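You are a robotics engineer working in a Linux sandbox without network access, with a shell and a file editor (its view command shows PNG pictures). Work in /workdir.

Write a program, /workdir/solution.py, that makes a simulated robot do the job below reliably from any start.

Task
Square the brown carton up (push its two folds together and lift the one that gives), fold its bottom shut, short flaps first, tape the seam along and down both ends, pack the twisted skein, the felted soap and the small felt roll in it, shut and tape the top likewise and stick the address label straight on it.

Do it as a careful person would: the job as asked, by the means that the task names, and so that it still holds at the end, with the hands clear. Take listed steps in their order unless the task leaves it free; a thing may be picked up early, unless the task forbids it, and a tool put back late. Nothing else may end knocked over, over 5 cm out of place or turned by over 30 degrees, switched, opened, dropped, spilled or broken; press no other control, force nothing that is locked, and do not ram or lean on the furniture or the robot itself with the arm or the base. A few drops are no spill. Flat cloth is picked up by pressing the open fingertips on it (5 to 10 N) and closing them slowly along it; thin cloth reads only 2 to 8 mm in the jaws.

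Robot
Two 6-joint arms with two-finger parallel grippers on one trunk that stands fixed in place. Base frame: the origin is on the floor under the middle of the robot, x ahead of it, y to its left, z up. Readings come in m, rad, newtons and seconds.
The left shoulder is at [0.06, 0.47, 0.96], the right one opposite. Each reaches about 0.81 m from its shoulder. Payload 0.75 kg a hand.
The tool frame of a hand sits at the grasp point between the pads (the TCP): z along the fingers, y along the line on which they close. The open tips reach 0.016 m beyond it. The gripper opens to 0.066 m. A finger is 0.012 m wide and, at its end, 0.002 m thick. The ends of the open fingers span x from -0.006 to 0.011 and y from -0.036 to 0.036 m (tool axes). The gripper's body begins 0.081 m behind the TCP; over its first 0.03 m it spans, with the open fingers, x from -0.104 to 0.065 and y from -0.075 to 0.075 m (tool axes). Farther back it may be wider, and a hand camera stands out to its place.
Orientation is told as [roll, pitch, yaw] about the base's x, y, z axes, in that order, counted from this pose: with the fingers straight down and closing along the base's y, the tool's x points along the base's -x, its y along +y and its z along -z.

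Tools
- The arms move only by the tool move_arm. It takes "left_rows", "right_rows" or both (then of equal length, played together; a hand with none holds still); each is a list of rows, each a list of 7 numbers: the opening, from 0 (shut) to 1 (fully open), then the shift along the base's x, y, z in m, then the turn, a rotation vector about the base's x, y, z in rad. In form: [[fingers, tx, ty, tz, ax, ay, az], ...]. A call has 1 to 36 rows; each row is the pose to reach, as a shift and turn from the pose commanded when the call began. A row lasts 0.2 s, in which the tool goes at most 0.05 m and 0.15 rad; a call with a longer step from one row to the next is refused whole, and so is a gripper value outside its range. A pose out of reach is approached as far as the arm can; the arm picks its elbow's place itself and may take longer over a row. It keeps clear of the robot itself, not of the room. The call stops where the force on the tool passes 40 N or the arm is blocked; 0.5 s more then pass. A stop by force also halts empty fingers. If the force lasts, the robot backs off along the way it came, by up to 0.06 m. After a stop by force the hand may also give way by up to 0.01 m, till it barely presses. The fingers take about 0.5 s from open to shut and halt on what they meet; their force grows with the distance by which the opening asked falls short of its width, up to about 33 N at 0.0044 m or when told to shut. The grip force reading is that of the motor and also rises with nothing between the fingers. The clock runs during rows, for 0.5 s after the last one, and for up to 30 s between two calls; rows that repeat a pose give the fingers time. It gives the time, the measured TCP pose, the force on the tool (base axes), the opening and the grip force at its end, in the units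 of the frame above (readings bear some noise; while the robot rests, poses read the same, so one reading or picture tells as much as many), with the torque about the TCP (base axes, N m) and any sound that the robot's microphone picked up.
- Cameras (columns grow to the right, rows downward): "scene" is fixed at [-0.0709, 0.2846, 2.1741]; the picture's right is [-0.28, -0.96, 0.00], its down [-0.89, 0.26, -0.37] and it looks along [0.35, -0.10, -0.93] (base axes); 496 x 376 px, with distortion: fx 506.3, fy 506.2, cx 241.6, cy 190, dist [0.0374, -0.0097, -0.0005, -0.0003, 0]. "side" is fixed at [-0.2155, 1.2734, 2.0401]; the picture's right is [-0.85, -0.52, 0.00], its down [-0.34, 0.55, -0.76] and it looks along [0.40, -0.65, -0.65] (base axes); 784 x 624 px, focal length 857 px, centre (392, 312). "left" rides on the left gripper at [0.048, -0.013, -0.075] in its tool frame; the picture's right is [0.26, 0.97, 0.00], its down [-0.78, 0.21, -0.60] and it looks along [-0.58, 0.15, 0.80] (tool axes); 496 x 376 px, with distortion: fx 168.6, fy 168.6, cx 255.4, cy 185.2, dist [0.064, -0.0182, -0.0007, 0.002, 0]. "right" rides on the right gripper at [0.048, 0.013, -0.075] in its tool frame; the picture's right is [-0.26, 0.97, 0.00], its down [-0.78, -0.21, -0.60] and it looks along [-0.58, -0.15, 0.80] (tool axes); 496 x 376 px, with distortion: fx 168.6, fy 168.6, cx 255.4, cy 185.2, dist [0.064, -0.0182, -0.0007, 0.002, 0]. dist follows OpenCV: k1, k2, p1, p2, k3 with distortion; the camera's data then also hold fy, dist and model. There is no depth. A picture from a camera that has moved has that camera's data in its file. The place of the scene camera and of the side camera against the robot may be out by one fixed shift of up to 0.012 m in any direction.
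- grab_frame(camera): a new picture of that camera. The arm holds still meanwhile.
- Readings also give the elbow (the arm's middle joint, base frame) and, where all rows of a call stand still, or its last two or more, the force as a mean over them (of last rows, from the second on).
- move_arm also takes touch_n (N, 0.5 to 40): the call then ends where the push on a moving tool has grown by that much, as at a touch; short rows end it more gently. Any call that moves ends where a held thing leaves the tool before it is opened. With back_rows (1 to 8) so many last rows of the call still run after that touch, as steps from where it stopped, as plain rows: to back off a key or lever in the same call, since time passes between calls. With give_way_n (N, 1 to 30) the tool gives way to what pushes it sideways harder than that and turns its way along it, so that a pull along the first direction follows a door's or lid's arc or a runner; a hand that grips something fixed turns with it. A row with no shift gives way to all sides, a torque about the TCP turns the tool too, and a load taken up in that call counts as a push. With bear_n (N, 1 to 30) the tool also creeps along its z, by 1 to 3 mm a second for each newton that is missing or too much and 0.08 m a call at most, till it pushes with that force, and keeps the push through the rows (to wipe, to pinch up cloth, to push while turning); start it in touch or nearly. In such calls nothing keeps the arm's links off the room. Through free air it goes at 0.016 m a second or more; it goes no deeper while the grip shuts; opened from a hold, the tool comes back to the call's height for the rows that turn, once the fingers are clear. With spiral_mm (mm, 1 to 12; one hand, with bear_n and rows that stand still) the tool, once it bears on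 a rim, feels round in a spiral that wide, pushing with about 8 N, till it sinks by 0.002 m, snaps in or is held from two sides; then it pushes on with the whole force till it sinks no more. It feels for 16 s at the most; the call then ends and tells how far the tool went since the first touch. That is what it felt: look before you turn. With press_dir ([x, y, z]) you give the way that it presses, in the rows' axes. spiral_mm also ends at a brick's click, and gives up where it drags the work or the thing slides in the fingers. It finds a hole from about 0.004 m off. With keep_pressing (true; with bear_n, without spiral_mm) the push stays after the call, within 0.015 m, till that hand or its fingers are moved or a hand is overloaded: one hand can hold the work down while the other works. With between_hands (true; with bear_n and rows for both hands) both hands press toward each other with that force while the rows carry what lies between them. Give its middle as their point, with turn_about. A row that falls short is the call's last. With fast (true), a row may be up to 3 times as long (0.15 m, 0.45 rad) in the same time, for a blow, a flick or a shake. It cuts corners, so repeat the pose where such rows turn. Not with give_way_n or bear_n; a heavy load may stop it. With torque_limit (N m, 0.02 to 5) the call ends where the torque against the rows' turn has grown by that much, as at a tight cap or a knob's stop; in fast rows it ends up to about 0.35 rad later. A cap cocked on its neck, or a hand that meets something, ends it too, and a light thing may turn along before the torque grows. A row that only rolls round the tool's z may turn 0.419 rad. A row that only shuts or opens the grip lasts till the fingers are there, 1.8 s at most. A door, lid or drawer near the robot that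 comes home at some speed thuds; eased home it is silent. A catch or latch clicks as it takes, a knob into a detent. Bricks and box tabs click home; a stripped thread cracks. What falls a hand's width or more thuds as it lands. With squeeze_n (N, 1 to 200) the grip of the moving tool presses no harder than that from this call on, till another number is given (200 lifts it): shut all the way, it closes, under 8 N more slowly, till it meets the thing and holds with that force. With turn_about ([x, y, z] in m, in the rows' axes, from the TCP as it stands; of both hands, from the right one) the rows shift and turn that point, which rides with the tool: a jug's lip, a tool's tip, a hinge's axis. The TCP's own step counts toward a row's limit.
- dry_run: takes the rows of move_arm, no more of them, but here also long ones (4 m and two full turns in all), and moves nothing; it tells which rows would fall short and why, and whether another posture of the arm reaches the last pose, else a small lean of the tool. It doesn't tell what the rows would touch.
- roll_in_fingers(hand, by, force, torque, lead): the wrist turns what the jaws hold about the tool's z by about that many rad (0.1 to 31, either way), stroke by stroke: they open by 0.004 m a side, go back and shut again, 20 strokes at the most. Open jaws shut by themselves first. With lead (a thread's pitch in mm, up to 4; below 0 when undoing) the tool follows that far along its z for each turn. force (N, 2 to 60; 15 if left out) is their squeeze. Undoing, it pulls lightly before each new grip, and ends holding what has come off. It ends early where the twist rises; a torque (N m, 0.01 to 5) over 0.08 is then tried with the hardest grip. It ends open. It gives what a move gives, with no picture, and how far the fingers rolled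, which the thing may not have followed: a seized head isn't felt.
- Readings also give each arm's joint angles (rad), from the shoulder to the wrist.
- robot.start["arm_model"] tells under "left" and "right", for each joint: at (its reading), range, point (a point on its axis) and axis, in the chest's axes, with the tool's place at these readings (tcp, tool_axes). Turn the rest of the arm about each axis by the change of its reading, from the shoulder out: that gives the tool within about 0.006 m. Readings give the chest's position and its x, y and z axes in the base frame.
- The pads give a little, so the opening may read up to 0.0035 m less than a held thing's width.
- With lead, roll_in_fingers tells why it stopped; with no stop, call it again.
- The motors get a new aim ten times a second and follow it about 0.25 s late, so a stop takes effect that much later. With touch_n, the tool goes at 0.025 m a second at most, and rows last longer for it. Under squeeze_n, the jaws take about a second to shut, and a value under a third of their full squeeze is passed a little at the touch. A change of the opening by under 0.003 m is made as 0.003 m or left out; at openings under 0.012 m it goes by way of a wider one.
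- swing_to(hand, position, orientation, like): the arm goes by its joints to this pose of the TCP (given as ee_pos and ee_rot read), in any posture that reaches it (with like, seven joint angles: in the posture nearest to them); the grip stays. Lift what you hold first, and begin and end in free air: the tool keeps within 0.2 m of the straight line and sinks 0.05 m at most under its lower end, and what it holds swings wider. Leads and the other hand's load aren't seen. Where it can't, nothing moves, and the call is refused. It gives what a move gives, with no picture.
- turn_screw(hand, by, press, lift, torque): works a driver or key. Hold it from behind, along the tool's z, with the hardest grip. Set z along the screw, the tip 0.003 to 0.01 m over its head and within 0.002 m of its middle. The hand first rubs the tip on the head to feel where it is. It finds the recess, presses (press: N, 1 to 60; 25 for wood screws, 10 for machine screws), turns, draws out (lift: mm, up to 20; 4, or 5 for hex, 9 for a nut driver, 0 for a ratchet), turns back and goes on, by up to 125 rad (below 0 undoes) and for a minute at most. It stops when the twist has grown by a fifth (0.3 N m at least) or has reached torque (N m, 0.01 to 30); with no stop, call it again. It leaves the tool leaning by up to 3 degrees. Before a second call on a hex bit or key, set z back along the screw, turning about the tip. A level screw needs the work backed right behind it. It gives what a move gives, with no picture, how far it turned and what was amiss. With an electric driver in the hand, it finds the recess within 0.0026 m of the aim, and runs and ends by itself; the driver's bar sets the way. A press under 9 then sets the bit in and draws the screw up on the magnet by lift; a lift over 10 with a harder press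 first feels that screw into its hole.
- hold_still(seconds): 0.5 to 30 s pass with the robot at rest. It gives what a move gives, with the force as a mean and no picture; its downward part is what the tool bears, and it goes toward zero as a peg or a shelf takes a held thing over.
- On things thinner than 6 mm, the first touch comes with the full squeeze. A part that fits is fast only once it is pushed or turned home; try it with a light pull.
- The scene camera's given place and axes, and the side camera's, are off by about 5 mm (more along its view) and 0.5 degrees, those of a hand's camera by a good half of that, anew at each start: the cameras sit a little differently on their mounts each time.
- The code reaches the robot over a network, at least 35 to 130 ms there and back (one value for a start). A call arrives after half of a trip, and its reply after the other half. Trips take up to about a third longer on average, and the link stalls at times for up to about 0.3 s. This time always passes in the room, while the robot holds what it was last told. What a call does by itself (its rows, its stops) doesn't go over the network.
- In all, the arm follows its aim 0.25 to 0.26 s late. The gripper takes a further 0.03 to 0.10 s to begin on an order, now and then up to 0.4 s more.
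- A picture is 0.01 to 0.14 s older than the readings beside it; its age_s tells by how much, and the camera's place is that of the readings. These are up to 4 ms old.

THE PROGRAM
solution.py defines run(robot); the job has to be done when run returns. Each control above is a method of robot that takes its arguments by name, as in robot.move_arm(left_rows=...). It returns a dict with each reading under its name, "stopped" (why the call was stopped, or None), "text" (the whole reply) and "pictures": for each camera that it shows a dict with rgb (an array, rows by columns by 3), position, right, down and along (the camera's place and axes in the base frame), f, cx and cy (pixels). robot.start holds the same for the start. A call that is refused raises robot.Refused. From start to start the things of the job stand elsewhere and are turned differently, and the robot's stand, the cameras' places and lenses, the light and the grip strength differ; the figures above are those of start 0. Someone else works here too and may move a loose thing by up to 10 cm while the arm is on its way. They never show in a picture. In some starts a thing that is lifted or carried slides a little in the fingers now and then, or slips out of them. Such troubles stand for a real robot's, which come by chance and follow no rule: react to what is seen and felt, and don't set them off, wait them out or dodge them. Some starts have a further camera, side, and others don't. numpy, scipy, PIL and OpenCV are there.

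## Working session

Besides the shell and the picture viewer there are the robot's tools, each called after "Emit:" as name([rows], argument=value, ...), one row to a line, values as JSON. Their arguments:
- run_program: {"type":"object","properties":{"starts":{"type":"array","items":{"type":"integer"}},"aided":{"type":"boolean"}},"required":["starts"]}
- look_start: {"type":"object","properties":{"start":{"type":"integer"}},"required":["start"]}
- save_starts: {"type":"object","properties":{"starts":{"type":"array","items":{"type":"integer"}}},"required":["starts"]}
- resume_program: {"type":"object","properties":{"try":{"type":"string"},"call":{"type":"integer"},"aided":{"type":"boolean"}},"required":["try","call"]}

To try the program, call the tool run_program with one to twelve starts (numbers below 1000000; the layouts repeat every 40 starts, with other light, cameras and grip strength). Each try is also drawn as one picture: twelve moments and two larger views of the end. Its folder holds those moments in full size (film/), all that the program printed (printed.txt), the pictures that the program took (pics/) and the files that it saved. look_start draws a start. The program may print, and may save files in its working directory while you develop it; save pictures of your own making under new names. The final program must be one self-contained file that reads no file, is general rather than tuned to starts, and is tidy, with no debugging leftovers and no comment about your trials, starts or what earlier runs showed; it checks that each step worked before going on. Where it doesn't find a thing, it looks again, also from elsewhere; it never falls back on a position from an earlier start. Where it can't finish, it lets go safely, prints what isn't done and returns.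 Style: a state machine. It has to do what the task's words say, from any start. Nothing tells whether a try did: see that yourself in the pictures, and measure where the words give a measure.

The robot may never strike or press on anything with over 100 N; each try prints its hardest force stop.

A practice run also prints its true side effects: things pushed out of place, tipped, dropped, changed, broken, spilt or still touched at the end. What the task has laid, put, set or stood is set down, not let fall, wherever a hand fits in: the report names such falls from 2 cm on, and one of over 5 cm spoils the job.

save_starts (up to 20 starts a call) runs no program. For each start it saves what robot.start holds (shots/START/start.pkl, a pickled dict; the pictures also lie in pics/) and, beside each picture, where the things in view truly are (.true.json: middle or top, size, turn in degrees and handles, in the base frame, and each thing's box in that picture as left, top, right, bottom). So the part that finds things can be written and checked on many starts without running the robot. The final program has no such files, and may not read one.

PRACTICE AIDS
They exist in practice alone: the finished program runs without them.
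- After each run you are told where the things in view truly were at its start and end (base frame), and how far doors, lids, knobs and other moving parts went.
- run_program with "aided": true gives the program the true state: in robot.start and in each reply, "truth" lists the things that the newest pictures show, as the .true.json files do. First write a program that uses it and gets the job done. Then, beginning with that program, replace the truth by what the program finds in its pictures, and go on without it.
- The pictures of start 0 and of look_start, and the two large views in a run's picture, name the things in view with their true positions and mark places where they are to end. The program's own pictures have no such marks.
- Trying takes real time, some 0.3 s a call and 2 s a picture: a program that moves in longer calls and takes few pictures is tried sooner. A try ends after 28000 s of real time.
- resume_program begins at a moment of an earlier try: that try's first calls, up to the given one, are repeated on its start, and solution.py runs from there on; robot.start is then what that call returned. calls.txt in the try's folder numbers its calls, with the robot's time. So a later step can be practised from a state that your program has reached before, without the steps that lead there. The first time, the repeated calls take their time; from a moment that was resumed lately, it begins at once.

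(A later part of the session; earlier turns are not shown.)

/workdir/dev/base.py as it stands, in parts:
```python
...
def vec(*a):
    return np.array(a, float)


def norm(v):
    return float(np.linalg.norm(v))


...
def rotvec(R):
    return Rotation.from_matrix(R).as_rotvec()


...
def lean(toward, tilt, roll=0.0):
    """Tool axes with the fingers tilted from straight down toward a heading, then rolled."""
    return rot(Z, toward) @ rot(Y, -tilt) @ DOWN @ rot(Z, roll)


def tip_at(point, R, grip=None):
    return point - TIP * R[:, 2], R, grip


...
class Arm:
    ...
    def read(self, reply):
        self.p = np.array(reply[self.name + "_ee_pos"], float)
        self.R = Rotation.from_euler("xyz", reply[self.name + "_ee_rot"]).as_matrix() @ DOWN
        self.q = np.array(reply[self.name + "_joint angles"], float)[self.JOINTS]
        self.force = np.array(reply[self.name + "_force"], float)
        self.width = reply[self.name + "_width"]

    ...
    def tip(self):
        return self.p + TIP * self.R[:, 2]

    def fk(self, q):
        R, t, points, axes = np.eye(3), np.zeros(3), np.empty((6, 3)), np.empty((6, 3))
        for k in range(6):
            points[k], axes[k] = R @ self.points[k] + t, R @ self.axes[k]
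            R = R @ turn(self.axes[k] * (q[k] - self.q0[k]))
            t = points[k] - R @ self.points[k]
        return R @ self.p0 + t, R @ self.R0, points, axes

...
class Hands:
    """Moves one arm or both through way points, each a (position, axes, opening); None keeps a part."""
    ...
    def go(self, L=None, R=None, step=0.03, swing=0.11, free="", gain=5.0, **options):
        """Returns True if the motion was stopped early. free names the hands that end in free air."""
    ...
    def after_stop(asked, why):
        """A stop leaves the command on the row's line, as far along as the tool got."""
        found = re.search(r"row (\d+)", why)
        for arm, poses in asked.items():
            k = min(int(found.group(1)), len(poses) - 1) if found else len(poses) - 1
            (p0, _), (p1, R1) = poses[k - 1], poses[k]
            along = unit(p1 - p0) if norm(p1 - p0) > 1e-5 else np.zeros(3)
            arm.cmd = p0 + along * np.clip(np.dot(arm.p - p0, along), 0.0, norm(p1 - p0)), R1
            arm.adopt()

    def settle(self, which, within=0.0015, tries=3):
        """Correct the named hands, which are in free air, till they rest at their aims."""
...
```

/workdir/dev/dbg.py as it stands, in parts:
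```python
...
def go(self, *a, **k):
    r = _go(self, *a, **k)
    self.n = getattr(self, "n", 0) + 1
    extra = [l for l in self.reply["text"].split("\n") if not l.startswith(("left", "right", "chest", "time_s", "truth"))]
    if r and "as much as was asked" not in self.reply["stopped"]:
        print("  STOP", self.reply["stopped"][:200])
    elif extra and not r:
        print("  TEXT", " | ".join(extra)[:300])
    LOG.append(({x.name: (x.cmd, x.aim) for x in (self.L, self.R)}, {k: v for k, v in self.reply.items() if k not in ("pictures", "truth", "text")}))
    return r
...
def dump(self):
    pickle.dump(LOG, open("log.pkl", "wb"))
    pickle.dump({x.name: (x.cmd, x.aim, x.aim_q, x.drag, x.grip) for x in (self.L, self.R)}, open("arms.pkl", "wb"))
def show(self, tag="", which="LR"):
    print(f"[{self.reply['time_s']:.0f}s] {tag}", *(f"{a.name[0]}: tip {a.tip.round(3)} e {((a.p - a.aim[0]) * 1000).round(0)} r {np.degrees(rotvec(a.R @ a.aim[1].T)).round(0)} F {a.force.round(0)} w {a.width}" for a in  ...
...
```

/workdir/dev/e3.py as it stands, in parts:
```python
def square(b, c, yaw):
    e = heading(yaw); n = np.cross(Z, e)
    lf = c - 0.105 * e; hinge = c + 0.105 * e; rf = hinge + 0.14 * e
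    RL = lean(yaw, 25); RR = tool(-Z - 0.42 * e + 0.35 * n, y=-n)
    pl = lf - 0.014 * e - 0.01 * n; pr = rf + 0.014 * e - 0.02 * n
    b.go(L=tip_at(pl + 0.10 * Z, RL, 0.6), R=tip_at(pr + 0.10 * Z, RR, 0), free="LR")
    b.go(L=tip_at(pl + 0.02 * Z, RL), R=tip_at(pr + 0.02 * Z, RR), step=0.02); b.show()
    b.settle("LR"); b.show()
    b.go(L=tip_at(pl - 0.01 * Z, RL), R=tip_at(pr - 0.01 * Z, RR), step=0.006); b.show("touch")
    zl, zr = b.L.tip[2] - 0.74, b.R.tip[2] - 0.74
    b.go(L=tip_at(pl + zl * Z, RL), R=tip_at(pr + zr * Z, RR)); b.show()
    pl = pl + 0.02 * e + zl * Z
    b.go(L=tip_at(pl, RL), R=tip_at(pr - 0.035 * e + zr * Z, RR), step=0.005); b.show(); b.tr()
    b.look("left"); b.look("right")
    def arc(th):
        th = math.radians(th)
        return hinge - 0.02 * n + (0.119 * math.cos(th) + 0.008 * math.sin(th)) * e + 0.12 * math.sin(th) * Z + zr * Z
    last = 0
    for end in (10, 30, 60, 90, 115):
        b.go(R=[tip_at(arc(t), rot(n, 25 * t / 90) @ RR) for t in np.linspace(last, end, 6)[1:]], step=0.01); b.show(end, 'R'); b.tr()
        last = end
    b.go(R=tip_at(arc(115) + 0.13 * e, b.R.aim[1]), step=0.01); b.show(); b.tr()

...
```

```bash
cd /workdir/dev; python3 - <<'EOF'
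s=open('base.py').read()
s=s.replace('''            arm.cmd = p0 + along * np.clip(np.dot(arm.p - p0, along), 0.0, norm(p1 - p0)), R1
''','''            arm.cmd = p0 + along * np.clip(np.dot(arm.p - p0, along), 0.0, norm(p1 - p0)), R1
            if "measured one" in why:
                arm.cmd = arm.p.copy(), arm.R.copy()
''').replace('"""A stop leaves the command on the row\'s line, as far along as the tool got."""','"""A stop leaves the command at the measured pose, or on the row\'s line as far along as the tool got."""')
open('base.py','w').write(s)
s=open('dbg.py').read()
s=s.replace('"time_s", "truth"))]','"time_s", "truth", "stops so far"))]')
open('dbg.py','w').write(s)
s=open('e3.py').read()
s=s.replace('''b.go(L=tip_at(pl - 0.01 * Z, RL), R=tip_at(pr - 0.01 * Z, RR), step=0.006)''','''b.go(L=tip_at(pl - 0.003 * Z, RL), R=tip_at(pr - 0.006 * Z, RR), step=0.002)''')
s=s.replace("b.go(L=tip_at(pl + zl * Z, RL), R=tip_at(pr + zr * Z, RR)); b.show()\n","zl -= 0.002; zr -= 0.002\n")
s=s.replace("(10, 30, 60, 90, 115)","(5, 15, 45, 90, 115)")
open('e3.py','w').write(s)
EOF
cat base.py dbg.py e3.py > ../solution.py
```

```text
(no output)
```

Emit:
run_program(starts=[1], aided=true)

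```text
start 1: the program ran to its end; ended at 39 s after 24 calls; force stops 1, the hardest at 47 N; side effects: order left is still touched; picture: runs/014_start1/film.png
truly, at the start (base frame, m): brown carton middle [0.465, 0.11, 0.742], turned -90.0 degrees; twisted skein middle [0.337, 0.382, 0.758], turned -107.0 degrees; brown carton inside top [0.42, 0.11, 0.813], turned -90.0 degrees; felted soap middle [0.532, 0.296, 0.756], turned -39.0 degrees; small felt roll middle [0.535, 0.441, 0.759], turned 103.0 degrees; address label middle [0.495, -0.41, 0.815], turned -90.0 degrees; brown carton back bottom flap middle [0.379, -0.03, 0.751], turned to 0.0 degrees (shut 90.0, open 0.0); brown carton back wall middle [0.465, -0.03, 0.751], turned to 178.0 degrees (shut 90.0, open 0.0); brown carton front bottom flap middle [0.379, 0.11, 0.742], turned to 0.0 degrees (shut 90.0, open 0.0); brown carton left bottom flap middle [0.383, 0.145, 0.748], turned to 0.0 degrees (shut 90.0, open 0.0); brown carton left wall middle [0.465, 0.145, 0.748], turned to 2.0 degrees (shut 90.0, open 0.0); brown carton back top flap middle [0.551, -0.03, 0.751], turned to 0.0 degrees (shut 90.0, open 0.0); brown carton front top flap middle [0.551, 0.11, 0.742], turned to 0.0 degrees (shut 90.0, open 0.0); brown carton left top flap middle [0.547, 0.145, 0.748], turned to 0.0 degrees (shut 90.0, open 0.0); teal tape gun middle [0.489, -0.243, 0.769], turned 6.0 degrees; leaflet middle [0.684, 0.32, 0.887], turned -90.0 degrees
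truly, at the end (base frame, m): brown carton middle [0.466, 0.118, 0.742], turned -90.0 degrees; twisted skein middle [0.337, 0.382, 0.758], turned -107.0 degrees; brown carton inside top [0.421, 0.118, 0.814], turned -90.0 degrees; felted soap middle [0.532, 0.296, 0.756], turned -39.0 degrees; small felt roll middle [0.535, 0.441, 0.759], turned 103.0 degrees; address label middle [0.495, -0.41, 0.815], turned -90.0 degrees; brown carton left wall middle [0.466, 0.153, 0.749], turned to 2.0 degrees (shut 90.0, open 0.0); brown carton left bottom flap middle [0.384, 0.154, 0.749], turned to 0.0 degrees (shut 90.0, open 0.0); brown carton left top flap middle [0.548, 0.153, 0.749], turned to 0.0 degrees (shut 90.0, open 0.0); brown carton front bottom flap middle [0.379, 0.119, 0.742], turned to -0.0 degrees (shut 90.0, open 0.0); brown carton back wall middle [0.465, -0.022, 0.75], turned to 178.0 degrees (shut 90.0, open 0.0); brown carton front top flap middle [0.552, 0.117, 0.742], turned to -0.0 degrees (shut 90.0, open 0.0); brown carton back bottom flap middle [0.378, -0.021, 0.75], turned to 0.0 degrees (shut 90.0, open 0.0); brown carton right top flap middle [0.547, -0.058, 0.744], turned to -0.0 degrees (shut 90.0, open 0.0); brown carton back top flap middle [0.551, -0.022, 0.75], turned to 0.0 degrees (shut 90.0, open 0.0); teal tape gun middle [0.489, -0.243, 0.769], turned 6.0 degrees
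truly, parts that move: brown carton back bottom flap turns from 90 (shut) to 0 (open) degrees: 0 at the start, 0 to 0 on the way, 0 at the end; brown carton back wall turns from 90 (shut) to 0 (open) degrees: 178 at the start, 178 to 178 on the way, 178 at the end; brown carton front bottom flap turns from 90 (shut) to 0 (open) degrees: 0 at the start, 0 to 0 on the way, -0 at the end; brown carton left bottom flap turns from 90 (shut) to 0 (open) degrees: 0 at the start, 0 to 0 on the way, 0 at the end; brown carton left wall turns from 90 (shut) to 0 (open) degrees: 2 at the start, 2 to 2 on the way, 2 at the end; brown carton back top flap turns from 90 (shut) to 0 (open) degrees: 0 at the start, 0 to 0 on the way, 0 at the end; brown carton front top flap turns from 90 (shut) to 0 (open) degrees: 0 at the start, 0 to 0 on the way, -0 at the end; brown carton left top flap turns from 90 (shut) to 0 (open) degrees: 0 at the start, 0 to 0 on the way, 0 at the end
[5s]  l: tip [0.454 0.231 0.76 ] e [-1.  2. -0.] r [ 0. -0.  0.] F [ 2. -0.  2.] w 0.0399 r: tip [ 0.445 -0.15   0.761] e [-0. -1.  1.] r [-0. -0.  0.] F [ 2. -0.  2.] w 0.0
[8s]  l: tip [0.454 0.228 0.759] e [-1. -1. -1.] r [-0. -0. -0.] F [ 4. -3. -5.] w 0.0399 r: tip [ 0.445 -0.15   0.76 ] e [-0. -1.  0.] r [-0. -0.  0.] F [2. 1. 3.] w 0.0
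[11s] touch l: tip [0.458 0.228 0.747] e [ 3. -1. 10.] r [-0. -0.  0.] F [-11.   6.  18.] w 0.0415 r: tip [ 0.444 -0.148  0.741] e [-0.  1.  7.] r [1. 0. 0.] F [-19. -15.  27.] w 0.0
  STOP stopped in row 3 (right hand): the force on the tool passed its limit at 47 N (the readings are from after the stop); the commanded pose is now the measured one
[12s]  l: tip [0.459 0.228 0.747] e [0. 0. 0.] r [0. 0. 0.] F [ 2. -1.  0.] w 0.0399 r: tip [ 0.45  -0.148  0.742] e [0. 0. 0.] r [0. 0. 0.] F [-10. -12.  18.] w 0.0005
   T ([0.465, 0.11, 0.742], -90.0, 0) bbf=0 btf=0 bw=178 fbf=0 ftf=0 lbf=0 ltf=0 lw=2 
[15s] 5 r: tip [ 0.444 -0.115  0.754] e [-1. -1.  4.] r [-0. -1.  1.] F [ 5.  4. -6.] w 0.0
   T ([0.466, 0.118, 0.742], -90.0, 0) bbf=0 bw=178 fbf=0 lbf=0 ltf=0 lw=2 rbf=-0 rtf=-0 rw=2 
[16s] 15 r: tip [ 0.443 -0.11   0.775] e [-2.  2.  4.] r [-0. -1.  2.] F [ 6.  5. -5.] w 0.0
   T ([0.466, 0.118, 0.742], -90.0, 0) bbf=0 bw=178 fbf=0 lbf=0 ltf=0 lw=2 rbf=-0 rtf=-0 rw=2 
[19s] 45 r: tip [ 0.443 -0.084  0.828] e [-2.  1.  4.] r [-0. -1.  1.] F [ 1.  1. -3.] w 0.0
   T ([0.466, 0.118, 0.742], -90.0, 0) bbf=0 bw=178 fbf=0 ftf=-0 lbf=0 ltf=0 lw=2 rbf=-0 rtf=-0 rw=2 
[22s] 90 r: tip [ 0.445 -0.001  0.867] e [-0.  2.  8.] r [-0. -2.  1.] F [-4. -5.  3.] w 0.0
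   T ([0.466, 0.118, 0.742], -90.0, 0) bbf=0 btf=0 bw=178 fbf=0 ftf=-0 lbf=0 ltf=0 lw=2 rbf=-0 rw=2 
[25s] 115 r: tip [0.444 0.049 0.856] e [-1.  1.  8.] r [-0. -2.  1.] F [-4. -6.  3.] w 0.0
   T ([0.466, 0.118, 0.742], -90.0, 0) bbf=0 btf=0 bw=178 fbf=0 ftf=-0 lbf=0 ltf=0 lw=2 rbf=-0 rw=2 
[28s]  l: tip [0.459 0.228 0.747] e [0. 0. 0.] r [-0. -0.  0.] F [ 2. -0.  2.] w 0.0399 r: tip [ 0.443 -0.079  0.854] e [-2.  3.  6.] r [-0. -1.  1.] F [ 6.  5. -5.] w 0.0
   T ([0.466, 0.118, 0.742], -90.0, 0) bbf=0 bw=178 fbf=-0 ftf=-0 lbf=0 ltf=0 lw=2 rbf=-0 rtf=-0 rw=2 
   T ([0.466, 0.118, 0.742], -90.0, 0) bbf=0 bw=178 fbf=-0 ftf=-0 lbf=0 ltf=0 lw=2 rbf=-0 rtf=-0 rw=2
```

```bash
cd /workdir/dev; cat > e6.py <<'EOF'
def run(robot):
    b = Hands(robot)
    def tau(a):
        p, R, pts, axs = a.fk(a.q)
        T = np.array(b.reply[a.name + "_wrist_torque"])
        J = np.vstack([np.cross(axs, p - pts).T, axs.T])
        dq = np.linalg.solve(J, np.r_[a.cmd[0] - a.p, rotvec(a.cmd[1] @ a.R.T)])
        return (J.T @ np.r_[a.force, T])[[0, 1, 2, 4]].round(1), (dq * 1000)[[0, 1, 2, 4]].round(0)
    pr = vec(0.40, -0.17, 0.74); RR = lean(45, 20)
    b.go(R=tip_at(pr + 0.1 * Z, RR, 0), free="R")
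    b.go(R=tip_at(pr + 0.02 * Z, RR, 0), free="R")
    for d in (0.01, 0.004, 0.002, 0, -0.002, -0.004, -0.006, -0.008, -0.004, 0, 0.004, 0.008, 0.03):
        b.go(R=tip_at(pr + d * Z, RR), step=0.002); print(d, b.R.tip.round(4), b.R.force, *tau(b.R))
    for n in (3, 5):
        b.go(R=tip_at(pr + 0.02 * Z, RR), step=0.004)
        b.go(R=tip_at(pr - 0.01 * Z, RR), touch_n=n, step=0.003); print("touch", n, b.R.tip.round(4), b.R.force, *tau(b.R), b.reply["stopped"][:20])
        b.go(R=tip_at(pr + 0.03 * Z, RR), step=0.004); b.show("", "R")
    b.go(R=tip_at(pr + 0.005 * Z, RR), step=0.004)
    b.go(R=[(None,)] * 5, bear_n=3); b.show("bear", "R"); print(b.reply["text"][-300:])
    b.dump()
EOF
cat base.py dbg.py e6.py > ../solution.py
```

```text
(no output)
```

Emit:
run_program(starts=[1], aided=true)

```text
start 1: the program crashed; ended at 28 s after 20 calls; force stops 1, the hardest at 44 N; side effects: none; picture: runs/015_start1/film.png
truly, at the start (base frame, m): brown carton middle [0.465, 0.11, 0.742], turned -90.0 degrees; twisted skein middle [0.337, 0.382, 0.758], turned -107.0 degrees; brown carton inside top [0.42, 0.11, 0.813], turned -90.0 degrees; felted soap middle [0.532, 0.296, 0.756], turned -39.0 degrees; small felt roll middle [0.535, 0.441, 0.759], turned 103.0 degrees; address label middle [0.495, -0.41, 0.815], turned -90.0 degrees; brown carton back bottom flap middle [0.379, -0.03, 0.751], turned to 0.0 degrees (shut 90.0, open 0.0); brown carton back wall middle [0.465, -0.03, 0.751], turned to 178.0 degrees (shut 90.0, open 0.0); brown carton front bottom flap middle [0.379, 0.11, 0.742], turned to 0.0 degrees (shut 90.0, open 0.0); brown carton left bottom flap middle [0.383, 0.145, 0.748], turned to 0.0 degrees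 (shut 90.0, open 0.0); brown carton left wall middle [0.465, 0.145, 0.748], turned to 2.0 degrees (shut 90.0, open 0.0); brown carton back top flap middle [0.551, -0.03, 0.751], turned to 0.0 degrees (shut 90.0, open 0.0); brown carton front top flap middle [0.551, 0.11, 0.742], turned to 0.0 degrees (shut 90.0, open 0.0); brown carton left top flap middle [0.547, 0.145, 0.748], turned to 0.0 degrees (shut 90.0, open 0.0); teal tape gun middle [0.489, -0.243, 0.769], turned 6.0 degrees; leaflet middle [0.684, 0.32, 0.887], turned -90.0 degrees
truly, at the end (base frame, m): brown carton middle [0.465, 0.11, 0.742], turned -90.0 degrees; twisted skein middle [0.337, 0.382, 0.758], turned -107.0 degrees; brown carton inside top [0.42, 0.11, 0.813], turned -90.0 degrees; felted soap middle [0.532, 0.296, 0.756], turned -39.0 degrees; small felt roll middle [0.535, 0.441, 0.759], turned 103.0 degrees; address label middle [0.495, -0.41, 0.815], turned -90.0 degrees; brown carton right bottom flap middle [0.383, -0.065, 0.744], turned to -0.0 degrees (shut 90.0, open 0.0); teal tape gun middle [0.489, -0.243, 0.769], turned 6.0 degrees; brown carton back bottom flap middle [0.379, -0.03, 0.751], turned to 0.0 degrees (shut 90.0, open 0.0); brown carton back wall middle [0.465, -0.03, 0.751], turned to 178.0 degrees (shut 90.0, open 0.0); brown carton back top flap middle [0.551, -0.03, 0.751], turned to 0.0 degrees (shut 90.0, open 0.0); label feeder middle [0.521, -0.41, 0.777], turned -90.0 degrees; brown carton front bottom flap middle [0.379, 0.11, 0.742], turned to 0.0 degrees (shut 90.0, open 0.0); brown carton left bottom flap middle [0.383, 0.145, 0.748], turned to 0.0 degrees (shut 90.0, open 0.0); brown carton front top flap middle [0.551, 0.11, 0.742], turned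 to 0.0 degrees (shut 90.0, open 0.0); brown carton left wall middle [0.465, 0.145, 0.748], turned to 2.0 degrees (shut 90.0, open 0.0)
truly, parts that move: brown carton back bottom flap turns from 90 (shut) to 0 (open) degrees: 0 at the start, 0 to 0 on the way, 0 at the end; brown carton back wall turns from 90 (shut) to 0 (open) degrees: 178 at the start, 178 to 178 on the way, 178 at the end; brown carton front bottom flap turns from 90 (shut) to 0 (open) degrees: 0 at the start, 0 to 0 on the way, 0 at the end; brown carton left bottom flap turns from 90 (shut) to 0 (open) degrees: 0 at the start, 0 to 0 on the way, 0 at the end; brown carton left wall turns from 90 (shut) to 0 (open) degrees: 2 at the start, 2 to 2 on the way, 2 at the end; brown carton back top flap turns from 90 (shut) to 0 (open) degrees: 0 at the start, 0 to 0 on the way, 0 at the end; brown carton front top flap turns from 90 (shut) to 0 (open) degrees: 0 at the start, 0 to 0 on the way, 0 at the end; brown carton left top flap turns from 90 (shut) to 0 (open) degrees: 0 at the start, 0 to 0 on the way, 0 at the end
0.01 [ 0.3992 -0.1696  0.7492] [1.4 1.2 3.8] [ 0.  -1.9 -1.5 -0.4] [-3. -7.  0. -2.]
0.004 [ 0.398  -0.171   0.7427] [-2.4 -1.   2.5] [ 0.4 -0.4  0.7  0.5] [ -2.  -6.  -3. -12.]
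0.002 [ 0.398  -0.1715  0.7411] [-3.4 -2.5  4.6] [ 0.2 -1.   0.9  0.7] [ -1.  -5.  -6. -12.]
0 [ 0.3981 -0.1715  0.741 ] [-6.2 -4.4  8.8] [ 0.4 -2.1  1.5  1.2] [ -0.   0.  -8. -17.]
-0.002 [ 0.3986 -0.1712  0.7408] [-11.1 -10.3  22.2] [-0.1 -6.2  1.8  1.9] [ -0.   5. -12. -15.]
-0.004 [ 0.3986 -0.1712  0.7408] [-13.7 -11.3  23.9] [ 0.3 -6.5  2.5  2.3] [ -0.  11. -15. -20.]
-0.006 [ 0.3987 -0.1709  0.7406] [-17.8 -14.7  29.7] [ 0.4 -7.9  3.4  3. ] [ -0.  15. -15. -25.]
  STOP stopped in row 1 (right hand): the force on the tool passed its limit at 44 N (the readings are from after the stop); the commanded pose is now the measured one
-0.008 [ 0.3978 -0.1692  0.741 ] [ 0.  -1.1 -0.2] [-0.4  0.3  0.5  0.2] [0. 0. 0. 0.]
-0.004 [ 0.4048 -0.1677  0.7431] [-3.  -3.   3.4] [-0.1 -0.5  1.2  0.8] [ 3.  8. -7. -2.]
0 [ 0.4057 -0.1673  0.7454] [ 3.8  3.4 -5.2] [-0.   1.2 -1.1 -0.8] [  3. -18.  -1.  11.]
0.004 [ 0.405  -0.1679  0.7494] [ 4.   2.7 -5.4] [-0.3  1.3 -0.9 -0.7] [  4. -18.   4.   3.]
0.008 [ 0.4048 -0.1683  0.753 ] [ 4.4  4.1 -5.8] [ 0.1  1.2 -1.3 -0.9] [  5. -18.   3.   8.]
0.03 [ 0.4016 -0.1716  0.7716] [-1.4 -0.3 -5.4] [0.3 2.4 1.8 0.4] [  5. -23.   1.  -9.]
touch 3 [ 0.4037 -0.1693  0.7422] [-1.7 -1.7 -0.9] [-0.1  0.7  1.1  0.3] [  5.  17. -10. -14.] stopped in row 10 (r
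[24s]  r: tip [ 0.402 -0.171  0.78 ] e [ 2. -1. 10.] r [ 0. -0.  0.] F [ 2.  2. -5.] w 0.0
Traceback (most recent call last):
  File "solution.py", line 284, in run
    b.go(R=tip_at(pr - 0.01 * Z, RR), touch_n=n, step=0.003); print("touch", n, b.R.tip.round(4), b.R.force, *tau(b.R), b.reply["stopped"][:20])
                                                                                                                        ~~~~~~~~~~~~~~~~~~^^^^^
TypeError: 'NoneType' object is not subscriptable
```

```bash
cd /workdir; ls; ls dev runs; cat dev/base.py; cat dev/dbg.py
```

```text
dev
pics
runs
shots
solution.py
start0
tmp
dev:
base.py
cam.py
dbg.py
e1.py
e2.py
e3.py
e4.py
e5.py
e6.py
fitkp.py
mont.py

runs:
003_start0
004_start0
005_start0
006_start0
007_start0
008_start0
009_start0
010_start0
011_start1
011_start4
012_start1
013_start1
014_start1
015_start1
import math
import re

import cv2
import numpy as np
from scipy import ndimage
from scipy.optimize import least_squares
from scipy.spatial.transform import Rotation

X, Y, Z = np.eye(3)
DOWN = np.diag([-1.0, 1.0, -1.0])
TIP = 0.016


# ---------------------------------------------------------------- geometry

def vec(*a):
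    return np.array(a, float)


def norm(v):
    return float(np.linalg.norm(v))


def unit(v):
    return np.asarray(v, float) / norm(v)


def turn(rv):
    return cv2.Rodrigues(np.asarray(rv, float))[0]


def rot(axis, degrees):
    return turn(unit(axis) * math.radians(degrees))


def rotvec(R):
    return Rotation.from_matrix(R).as_rotvec()


def heading(degrees):
    return rot(Z, degrees) @ X


def azimuth(v):
    return math.degrees(math.atan2(v[1], v[0]))


def wrap(degrees, period=360.0):
    return (degrees + period / 2) % period - period / 2


def tool(z, x=None, y=None):
    """Tool axes with the fingers along z and x, or else y, as near as can be to the one given."""
    z = unit(z)
    if x is None:
        x = np.cross(y, z)
    x = unit(x - z * np.dot(x, z))
    return np.column_stack([x, np.cross(z, x), z])


def lean(toward, tilt, roll=0.0):
    """Tool axes with the fingers tilted from straight down toward a heading, then rolled."""
    return rot(Z, toward) @ rot(Y, -tilt) @ DOWN @ rot(Z, roll)


def tip_at(point, R, grip=None):
    return point - TIP * R[:, 2], R, grip


# ---------------------------------------------------------------- arms

class Arm:
    """Kinematics, readings and the running command of one arm."""

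    JOINTS = [0, 1, 3, 4, 5, 6]
    FRICTION = vec(0.0018, 0.0104, 0.0068, 0.0039, 0.0031, 0.0031)
    SAG = vec(0.0, 0.0375, 0.0174, 0.006, 0.051, 0.0)

    def __init__(self, name, start):
        self.name = name
        model, chest = start["arm_model"][name], np.array(start["chest position"])
        self.q0 = np.array(model["at"])[self.JOINTS]
        self.range = np.array(model["range"])[self.JOINTS]
        self.points = np.array(model["point"])[self.JOINTS] + chest
        self.axes = np.array([unit(model["axis"][k]) for k in self.JOINTS])
        self.p0 = np.array(model["tcp"]) + chest
        self.R0 = Rotation.from_matrix(np.array(model["tool_axes"]).T).as_matrix()
        self.shoulder = self.points[1]
        self.read(start)
        self.grip, self.drag = 1.0, np.zeros(6)
        self.adopt()
        self.cmd = self.command(self.p, self.R, self.q, self.drag)

    def read(self, reply):
        self.p = np.array(reply[self.name + "_ee_pos"], float)
        self.R = Rotation.from_euler("xyz", reply[self.name + "_ee_rot"]).as_matrix() @ DOWN
        self.q = np.array(reply[self.name + "_joint angles"], float)[self.JOINTS]
        self.force = np.array(reply[self.name + "_force"], float)
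        self.width = reply[self.name + "_width"]

    def adopt(self):
        """Take the measured pose as the aim."""
        self.aim, self.aim_q = (self.p.copy(), self.R.copy()), self.q.copy()

    @property
    def tip(self):
        return self.p + TIP * self.R[:, 2]

    def fk(self, q):
        R, t, points, axes = np.eye(3), np.zeros(3), np.empty((6, 3)), np.empty((6, 3))
        for k in range(6):
            points[k], axes[k] = R @ self.points[k] + t, R @ self.axes[k]
            R = R @ turn(self.axes[k] * (q[k] - self.q0[k]))
            t = points[k] - R @ self.points[k]
        return R @ self.p0 + t, R @ self.R0, points, axes

    def ik(self, p, R, q=None):
        q = (self.aim_q if q is None else q).copy()
        for _ in range(60):
            at, axes_now, points, axes = self.fk(q)
            miss = np.r_[p - at, 0.2 * cv2.Rodrigues(R @ axes_now.T)[0].ravel()]
            if norm(miss) < 1e-4:
                break
            J = np.vstack([np.cross(axes, at - points).T, 0.2 * axes.T])
            dq = J.T @ np.linalg.solve(J @ J.T + 2e-5 * np.eye(6), miss)
            q = np.clip(q + dq / max(1.0, np.abs(dq).max() / 0.3), *self.range.T)
        return q, norm(miss)

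    def command(self, p, R, q, drag):
        """The pose to ask for, so that the soft joints come to rest at p, R."""
        at, axes_now, points, axes = self.fk(q)
        lever = np.cross(axes, at - 0.1 * axes_now[:, 2] - points) @ Z
        dq = drag + self.SAG * lever
        return p + dq @ np.cross(axes, at - points), turn(dq @ axes) @ R

    def row(self, p, R, gain=5.0):
        """Advance the aim to p, R and give the pose to ask for."""
        q, miss = self.ik(p, R)
        if miss > 0.002:
            print(f"{self.name} hand: {p.round(3)} is out of reach")
            p, R = self.fk(q)[:2]
        self.drag = np.clip(self.drag + gain * (q - self.aim_q), -self.FRICTION, self.FRICTION)
        self.aim, self.aim_q = (p, R), q
        return self.command(p, R, q, self.drag)

    def learn(self, gain):
        """In free air, what the tool misses its aim by is put down to the command."""
        (p, R), (cp, cR) = self.aim, self.cmd
        self.cmd = cp + gain * (self.p - p), turn(gain * rotvec(self.R @ R.T)) @ cR


class Hands:
    """Moves one arm or both through way points, each a (position, axes, opening); None keeps a part."""

    def __init__(self, robot):
        self.robot = robot
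        self.L, self.R = Arm("left", robot.start), Arm("right", robot.start)

    @staticmethod
    def ways(arms, step, swing):
        now = {arm: (*arm.aim, arm.grip) for arm in arms}
        rows = {arm: [] for arm in arms}
        for i in range(max(map(len, arms.values()))):
            goal = {}
            for arm, way in arms.items():
                given = (*way[min(i, len(way) - 1)], None, None)
                goal[arm] = tuple(old if new is None else new for old, new in zip(now[arm], given))
            turns = {arm: rotvec(goal[arm][1] @ now[arm][1].T) for arm in arms}
            n = max(max(norm(goal[arm][0] - now[arm][0]) / step, norm(turns[arm]) / swing) for arm in arms)
            n = max(1, math.ceil(n - 1e-6))
            for arm in arms:
                (p, R, _), (target, _, grip) = now[arm], goal[arm]
                rows[arm] += [(p + (target - p) * k / n, turn(turns[arm] * k / n) @ R, grip) for k in range(1, n + 1)]
            now = goal
        return rows

    def go(self, L=None, R=None, step=0.03, swing=0.11, free="", gain=5.0, **options):
        """Returns True if the motion was stopped early. free names the hands that end in free air."""
        arms = {arm: [way] if isinstance(way, tuple) else list(way)
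                for arm, way in ((self.L, L), (self.R, R)) if way is not None}
        rows = self.ways(arms, step, swing)
        for first in range(0, len(next(iter(rows.values()))), 36):
            asked, lists = {}, {}
            for arm in arms:
                asked[arm], lists[arm.name + "_rows"] = [arm.cmd], []
                for p, axes, grip in rows[arm][first:first + 36]:
                    (cp, cR), (lp, lR) = arm.row(p, axes, gain), asked[arm][-1]
                    shift, rv = cp - lp, rotvec(cR @ lR.T)
                    cp = lp + shift / max(1.0, norm(shift) / 0.049)
                    cR = turn(rv / max(1.0, norm(rv) / 0.147)) @ lR
                    asked[arm].append((cp, cR))
                    lists[arm.name + "_rows"].append([float(v) for v in (grip, *(cp - arm.cmd[0]), *rotvec(cR @ arm.cmd[1].T))])
                    arm.grip = grip
            reply = self.robot.move_arm(**lists, **options)
            self.L.read(reply)
            self.R.read(reply)
            self.reply = reply
            for arm in arms:
                arm.cmd = asked[arm][-1]
            if reply["stopped"]:
                self.after_stop(asked, reply["stopped"])
                return True
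        for arm in arms:
            if arm.name[0].upper() in free:
                arm.learn(0.5)
        return False

    @staticmethod
    def after_stop(asked, why):
        """A stop leaves the command at the measured pose, or on the row's line as far along as the tool got."""
        found = re.search(r"row (\d+)", why)
        for arm, poses in asked.items():
            k = min(int(found.group(1)), len(poses) - 1) if found else len(poses) - 1
            (p0, _), (p1, R1) = poses[k - 1], poses[k]
            along = unit(p1 - p0) if norm(p1 - p0) > 1e-5 else np.zeros(3)
            arm.cmd = p0 + along * np.clip(np.dot(arm.p - p0, along), 0.0, norm(p1 - p0)), R1
            if "measured one" in why:
                arm.cmd = arm.p.copy(), arm.R.copy()
            arm.adopt()

    def settle(self, which, within=0.0015, tries=3):
        """Correct the named hands, which are in free air, till they rest at their aims."""
        for _ in range(tries):
            ways = {}
            for key in which:
                arm = getattr(self, key)
                if norm(arm.p - arm.aim[0]) + 0.05 * norm(rotvec(arm.R @ arm.aim[1].T)) > within:
                    arm.learn(0.9)
                    arm.aim_q = arm.ik(arm.p, arm.R)[0]
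                    ways[key] = arm.aim
            if not ways:
                return
            self.go(**ways, gain=12.0)
# ---------------------------------------------------------------- development aids
import pickle
np.set_printoptions(precision=4, suppress=True, linewidth=200)
LOG = []
_go = Hands.go
def go(self, *a, **k):
    r = _go(self, *a, **k)
    self.n = getattr(self, "n", 0) + 1
    extra = [l for l in self.reply["text"].split("\n") if not l.startswith(("left", "right", "chest", "time_s", "truth", "stops so far"))]
    if r and "as much as was asked" not in self.reply["stopped"]:
        print("  STOP", self.reply["stopped"][:200])
    elif extra and not r:
        print("  TEXT", " | ".join(extra)[:300])
    LOG.append(({x.name: (x.cmd, x.aim) for x in (self.L, self.R)}, {k: v for k, v in self.reply.items() if k not in ("pictures", "truth", "text")}))
    return r
Hands.go = go
def dump(self):
    pickle.dump(LOG, open("log.pkl", "wb"))
    pickle.dump({x.name: (x.cmd, x.aim, x.aim_q, x.drag, x.grip) for x in (self.L, self.R)}, open("arms.pkl", "wb"))
def show(self, tag="", which="LR"):
    print(f"[{self.reply['time_s']:.0f}s] {tag}", *(f"{a.name[0]}: tip {a.tip.round(3)} e {((a.p - a.aim[0]) * 1000).round(0)} r {np.degrees(rotvec(a.R @ a.aim[1].T)).round(0)} F {a.force.round(0)} w {a.width}" for a in (self.L, self.R) if a.name[0].upper() in which))
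def look(self, cam):
    r = self.robot.grab_frame(camera=cam)
    self.truth = {t["name"]: t for t in r.get("truth", [])}
    self.known = {**getattr(self, "known", {}), **self.truth}
    LOG.append(("truth", cam, self.truth))
    return r["pictures"][cam]
def tr(self, cam="side", gun=False):
    self.look(cam)
    T = self.truth
    c = T.get("brown carton")
    print("   T", c and (c["centre"], c["yaw"], c["tilt"]), " ".join("".join(w[0] for w in n.split()[2:]) + f"={t['now']:.0f}" for n, t in sorted(T.items()) if "now" in t and "carton" in n),
          [v for k, v in T.get("teal tape gun", {}).items() if k in ("centre", "yaw", "tilt", "handles")] if gun else "")
Hands.dump, Hands.show, Hands.look, Hands.tr = dump, show, look, tr
```

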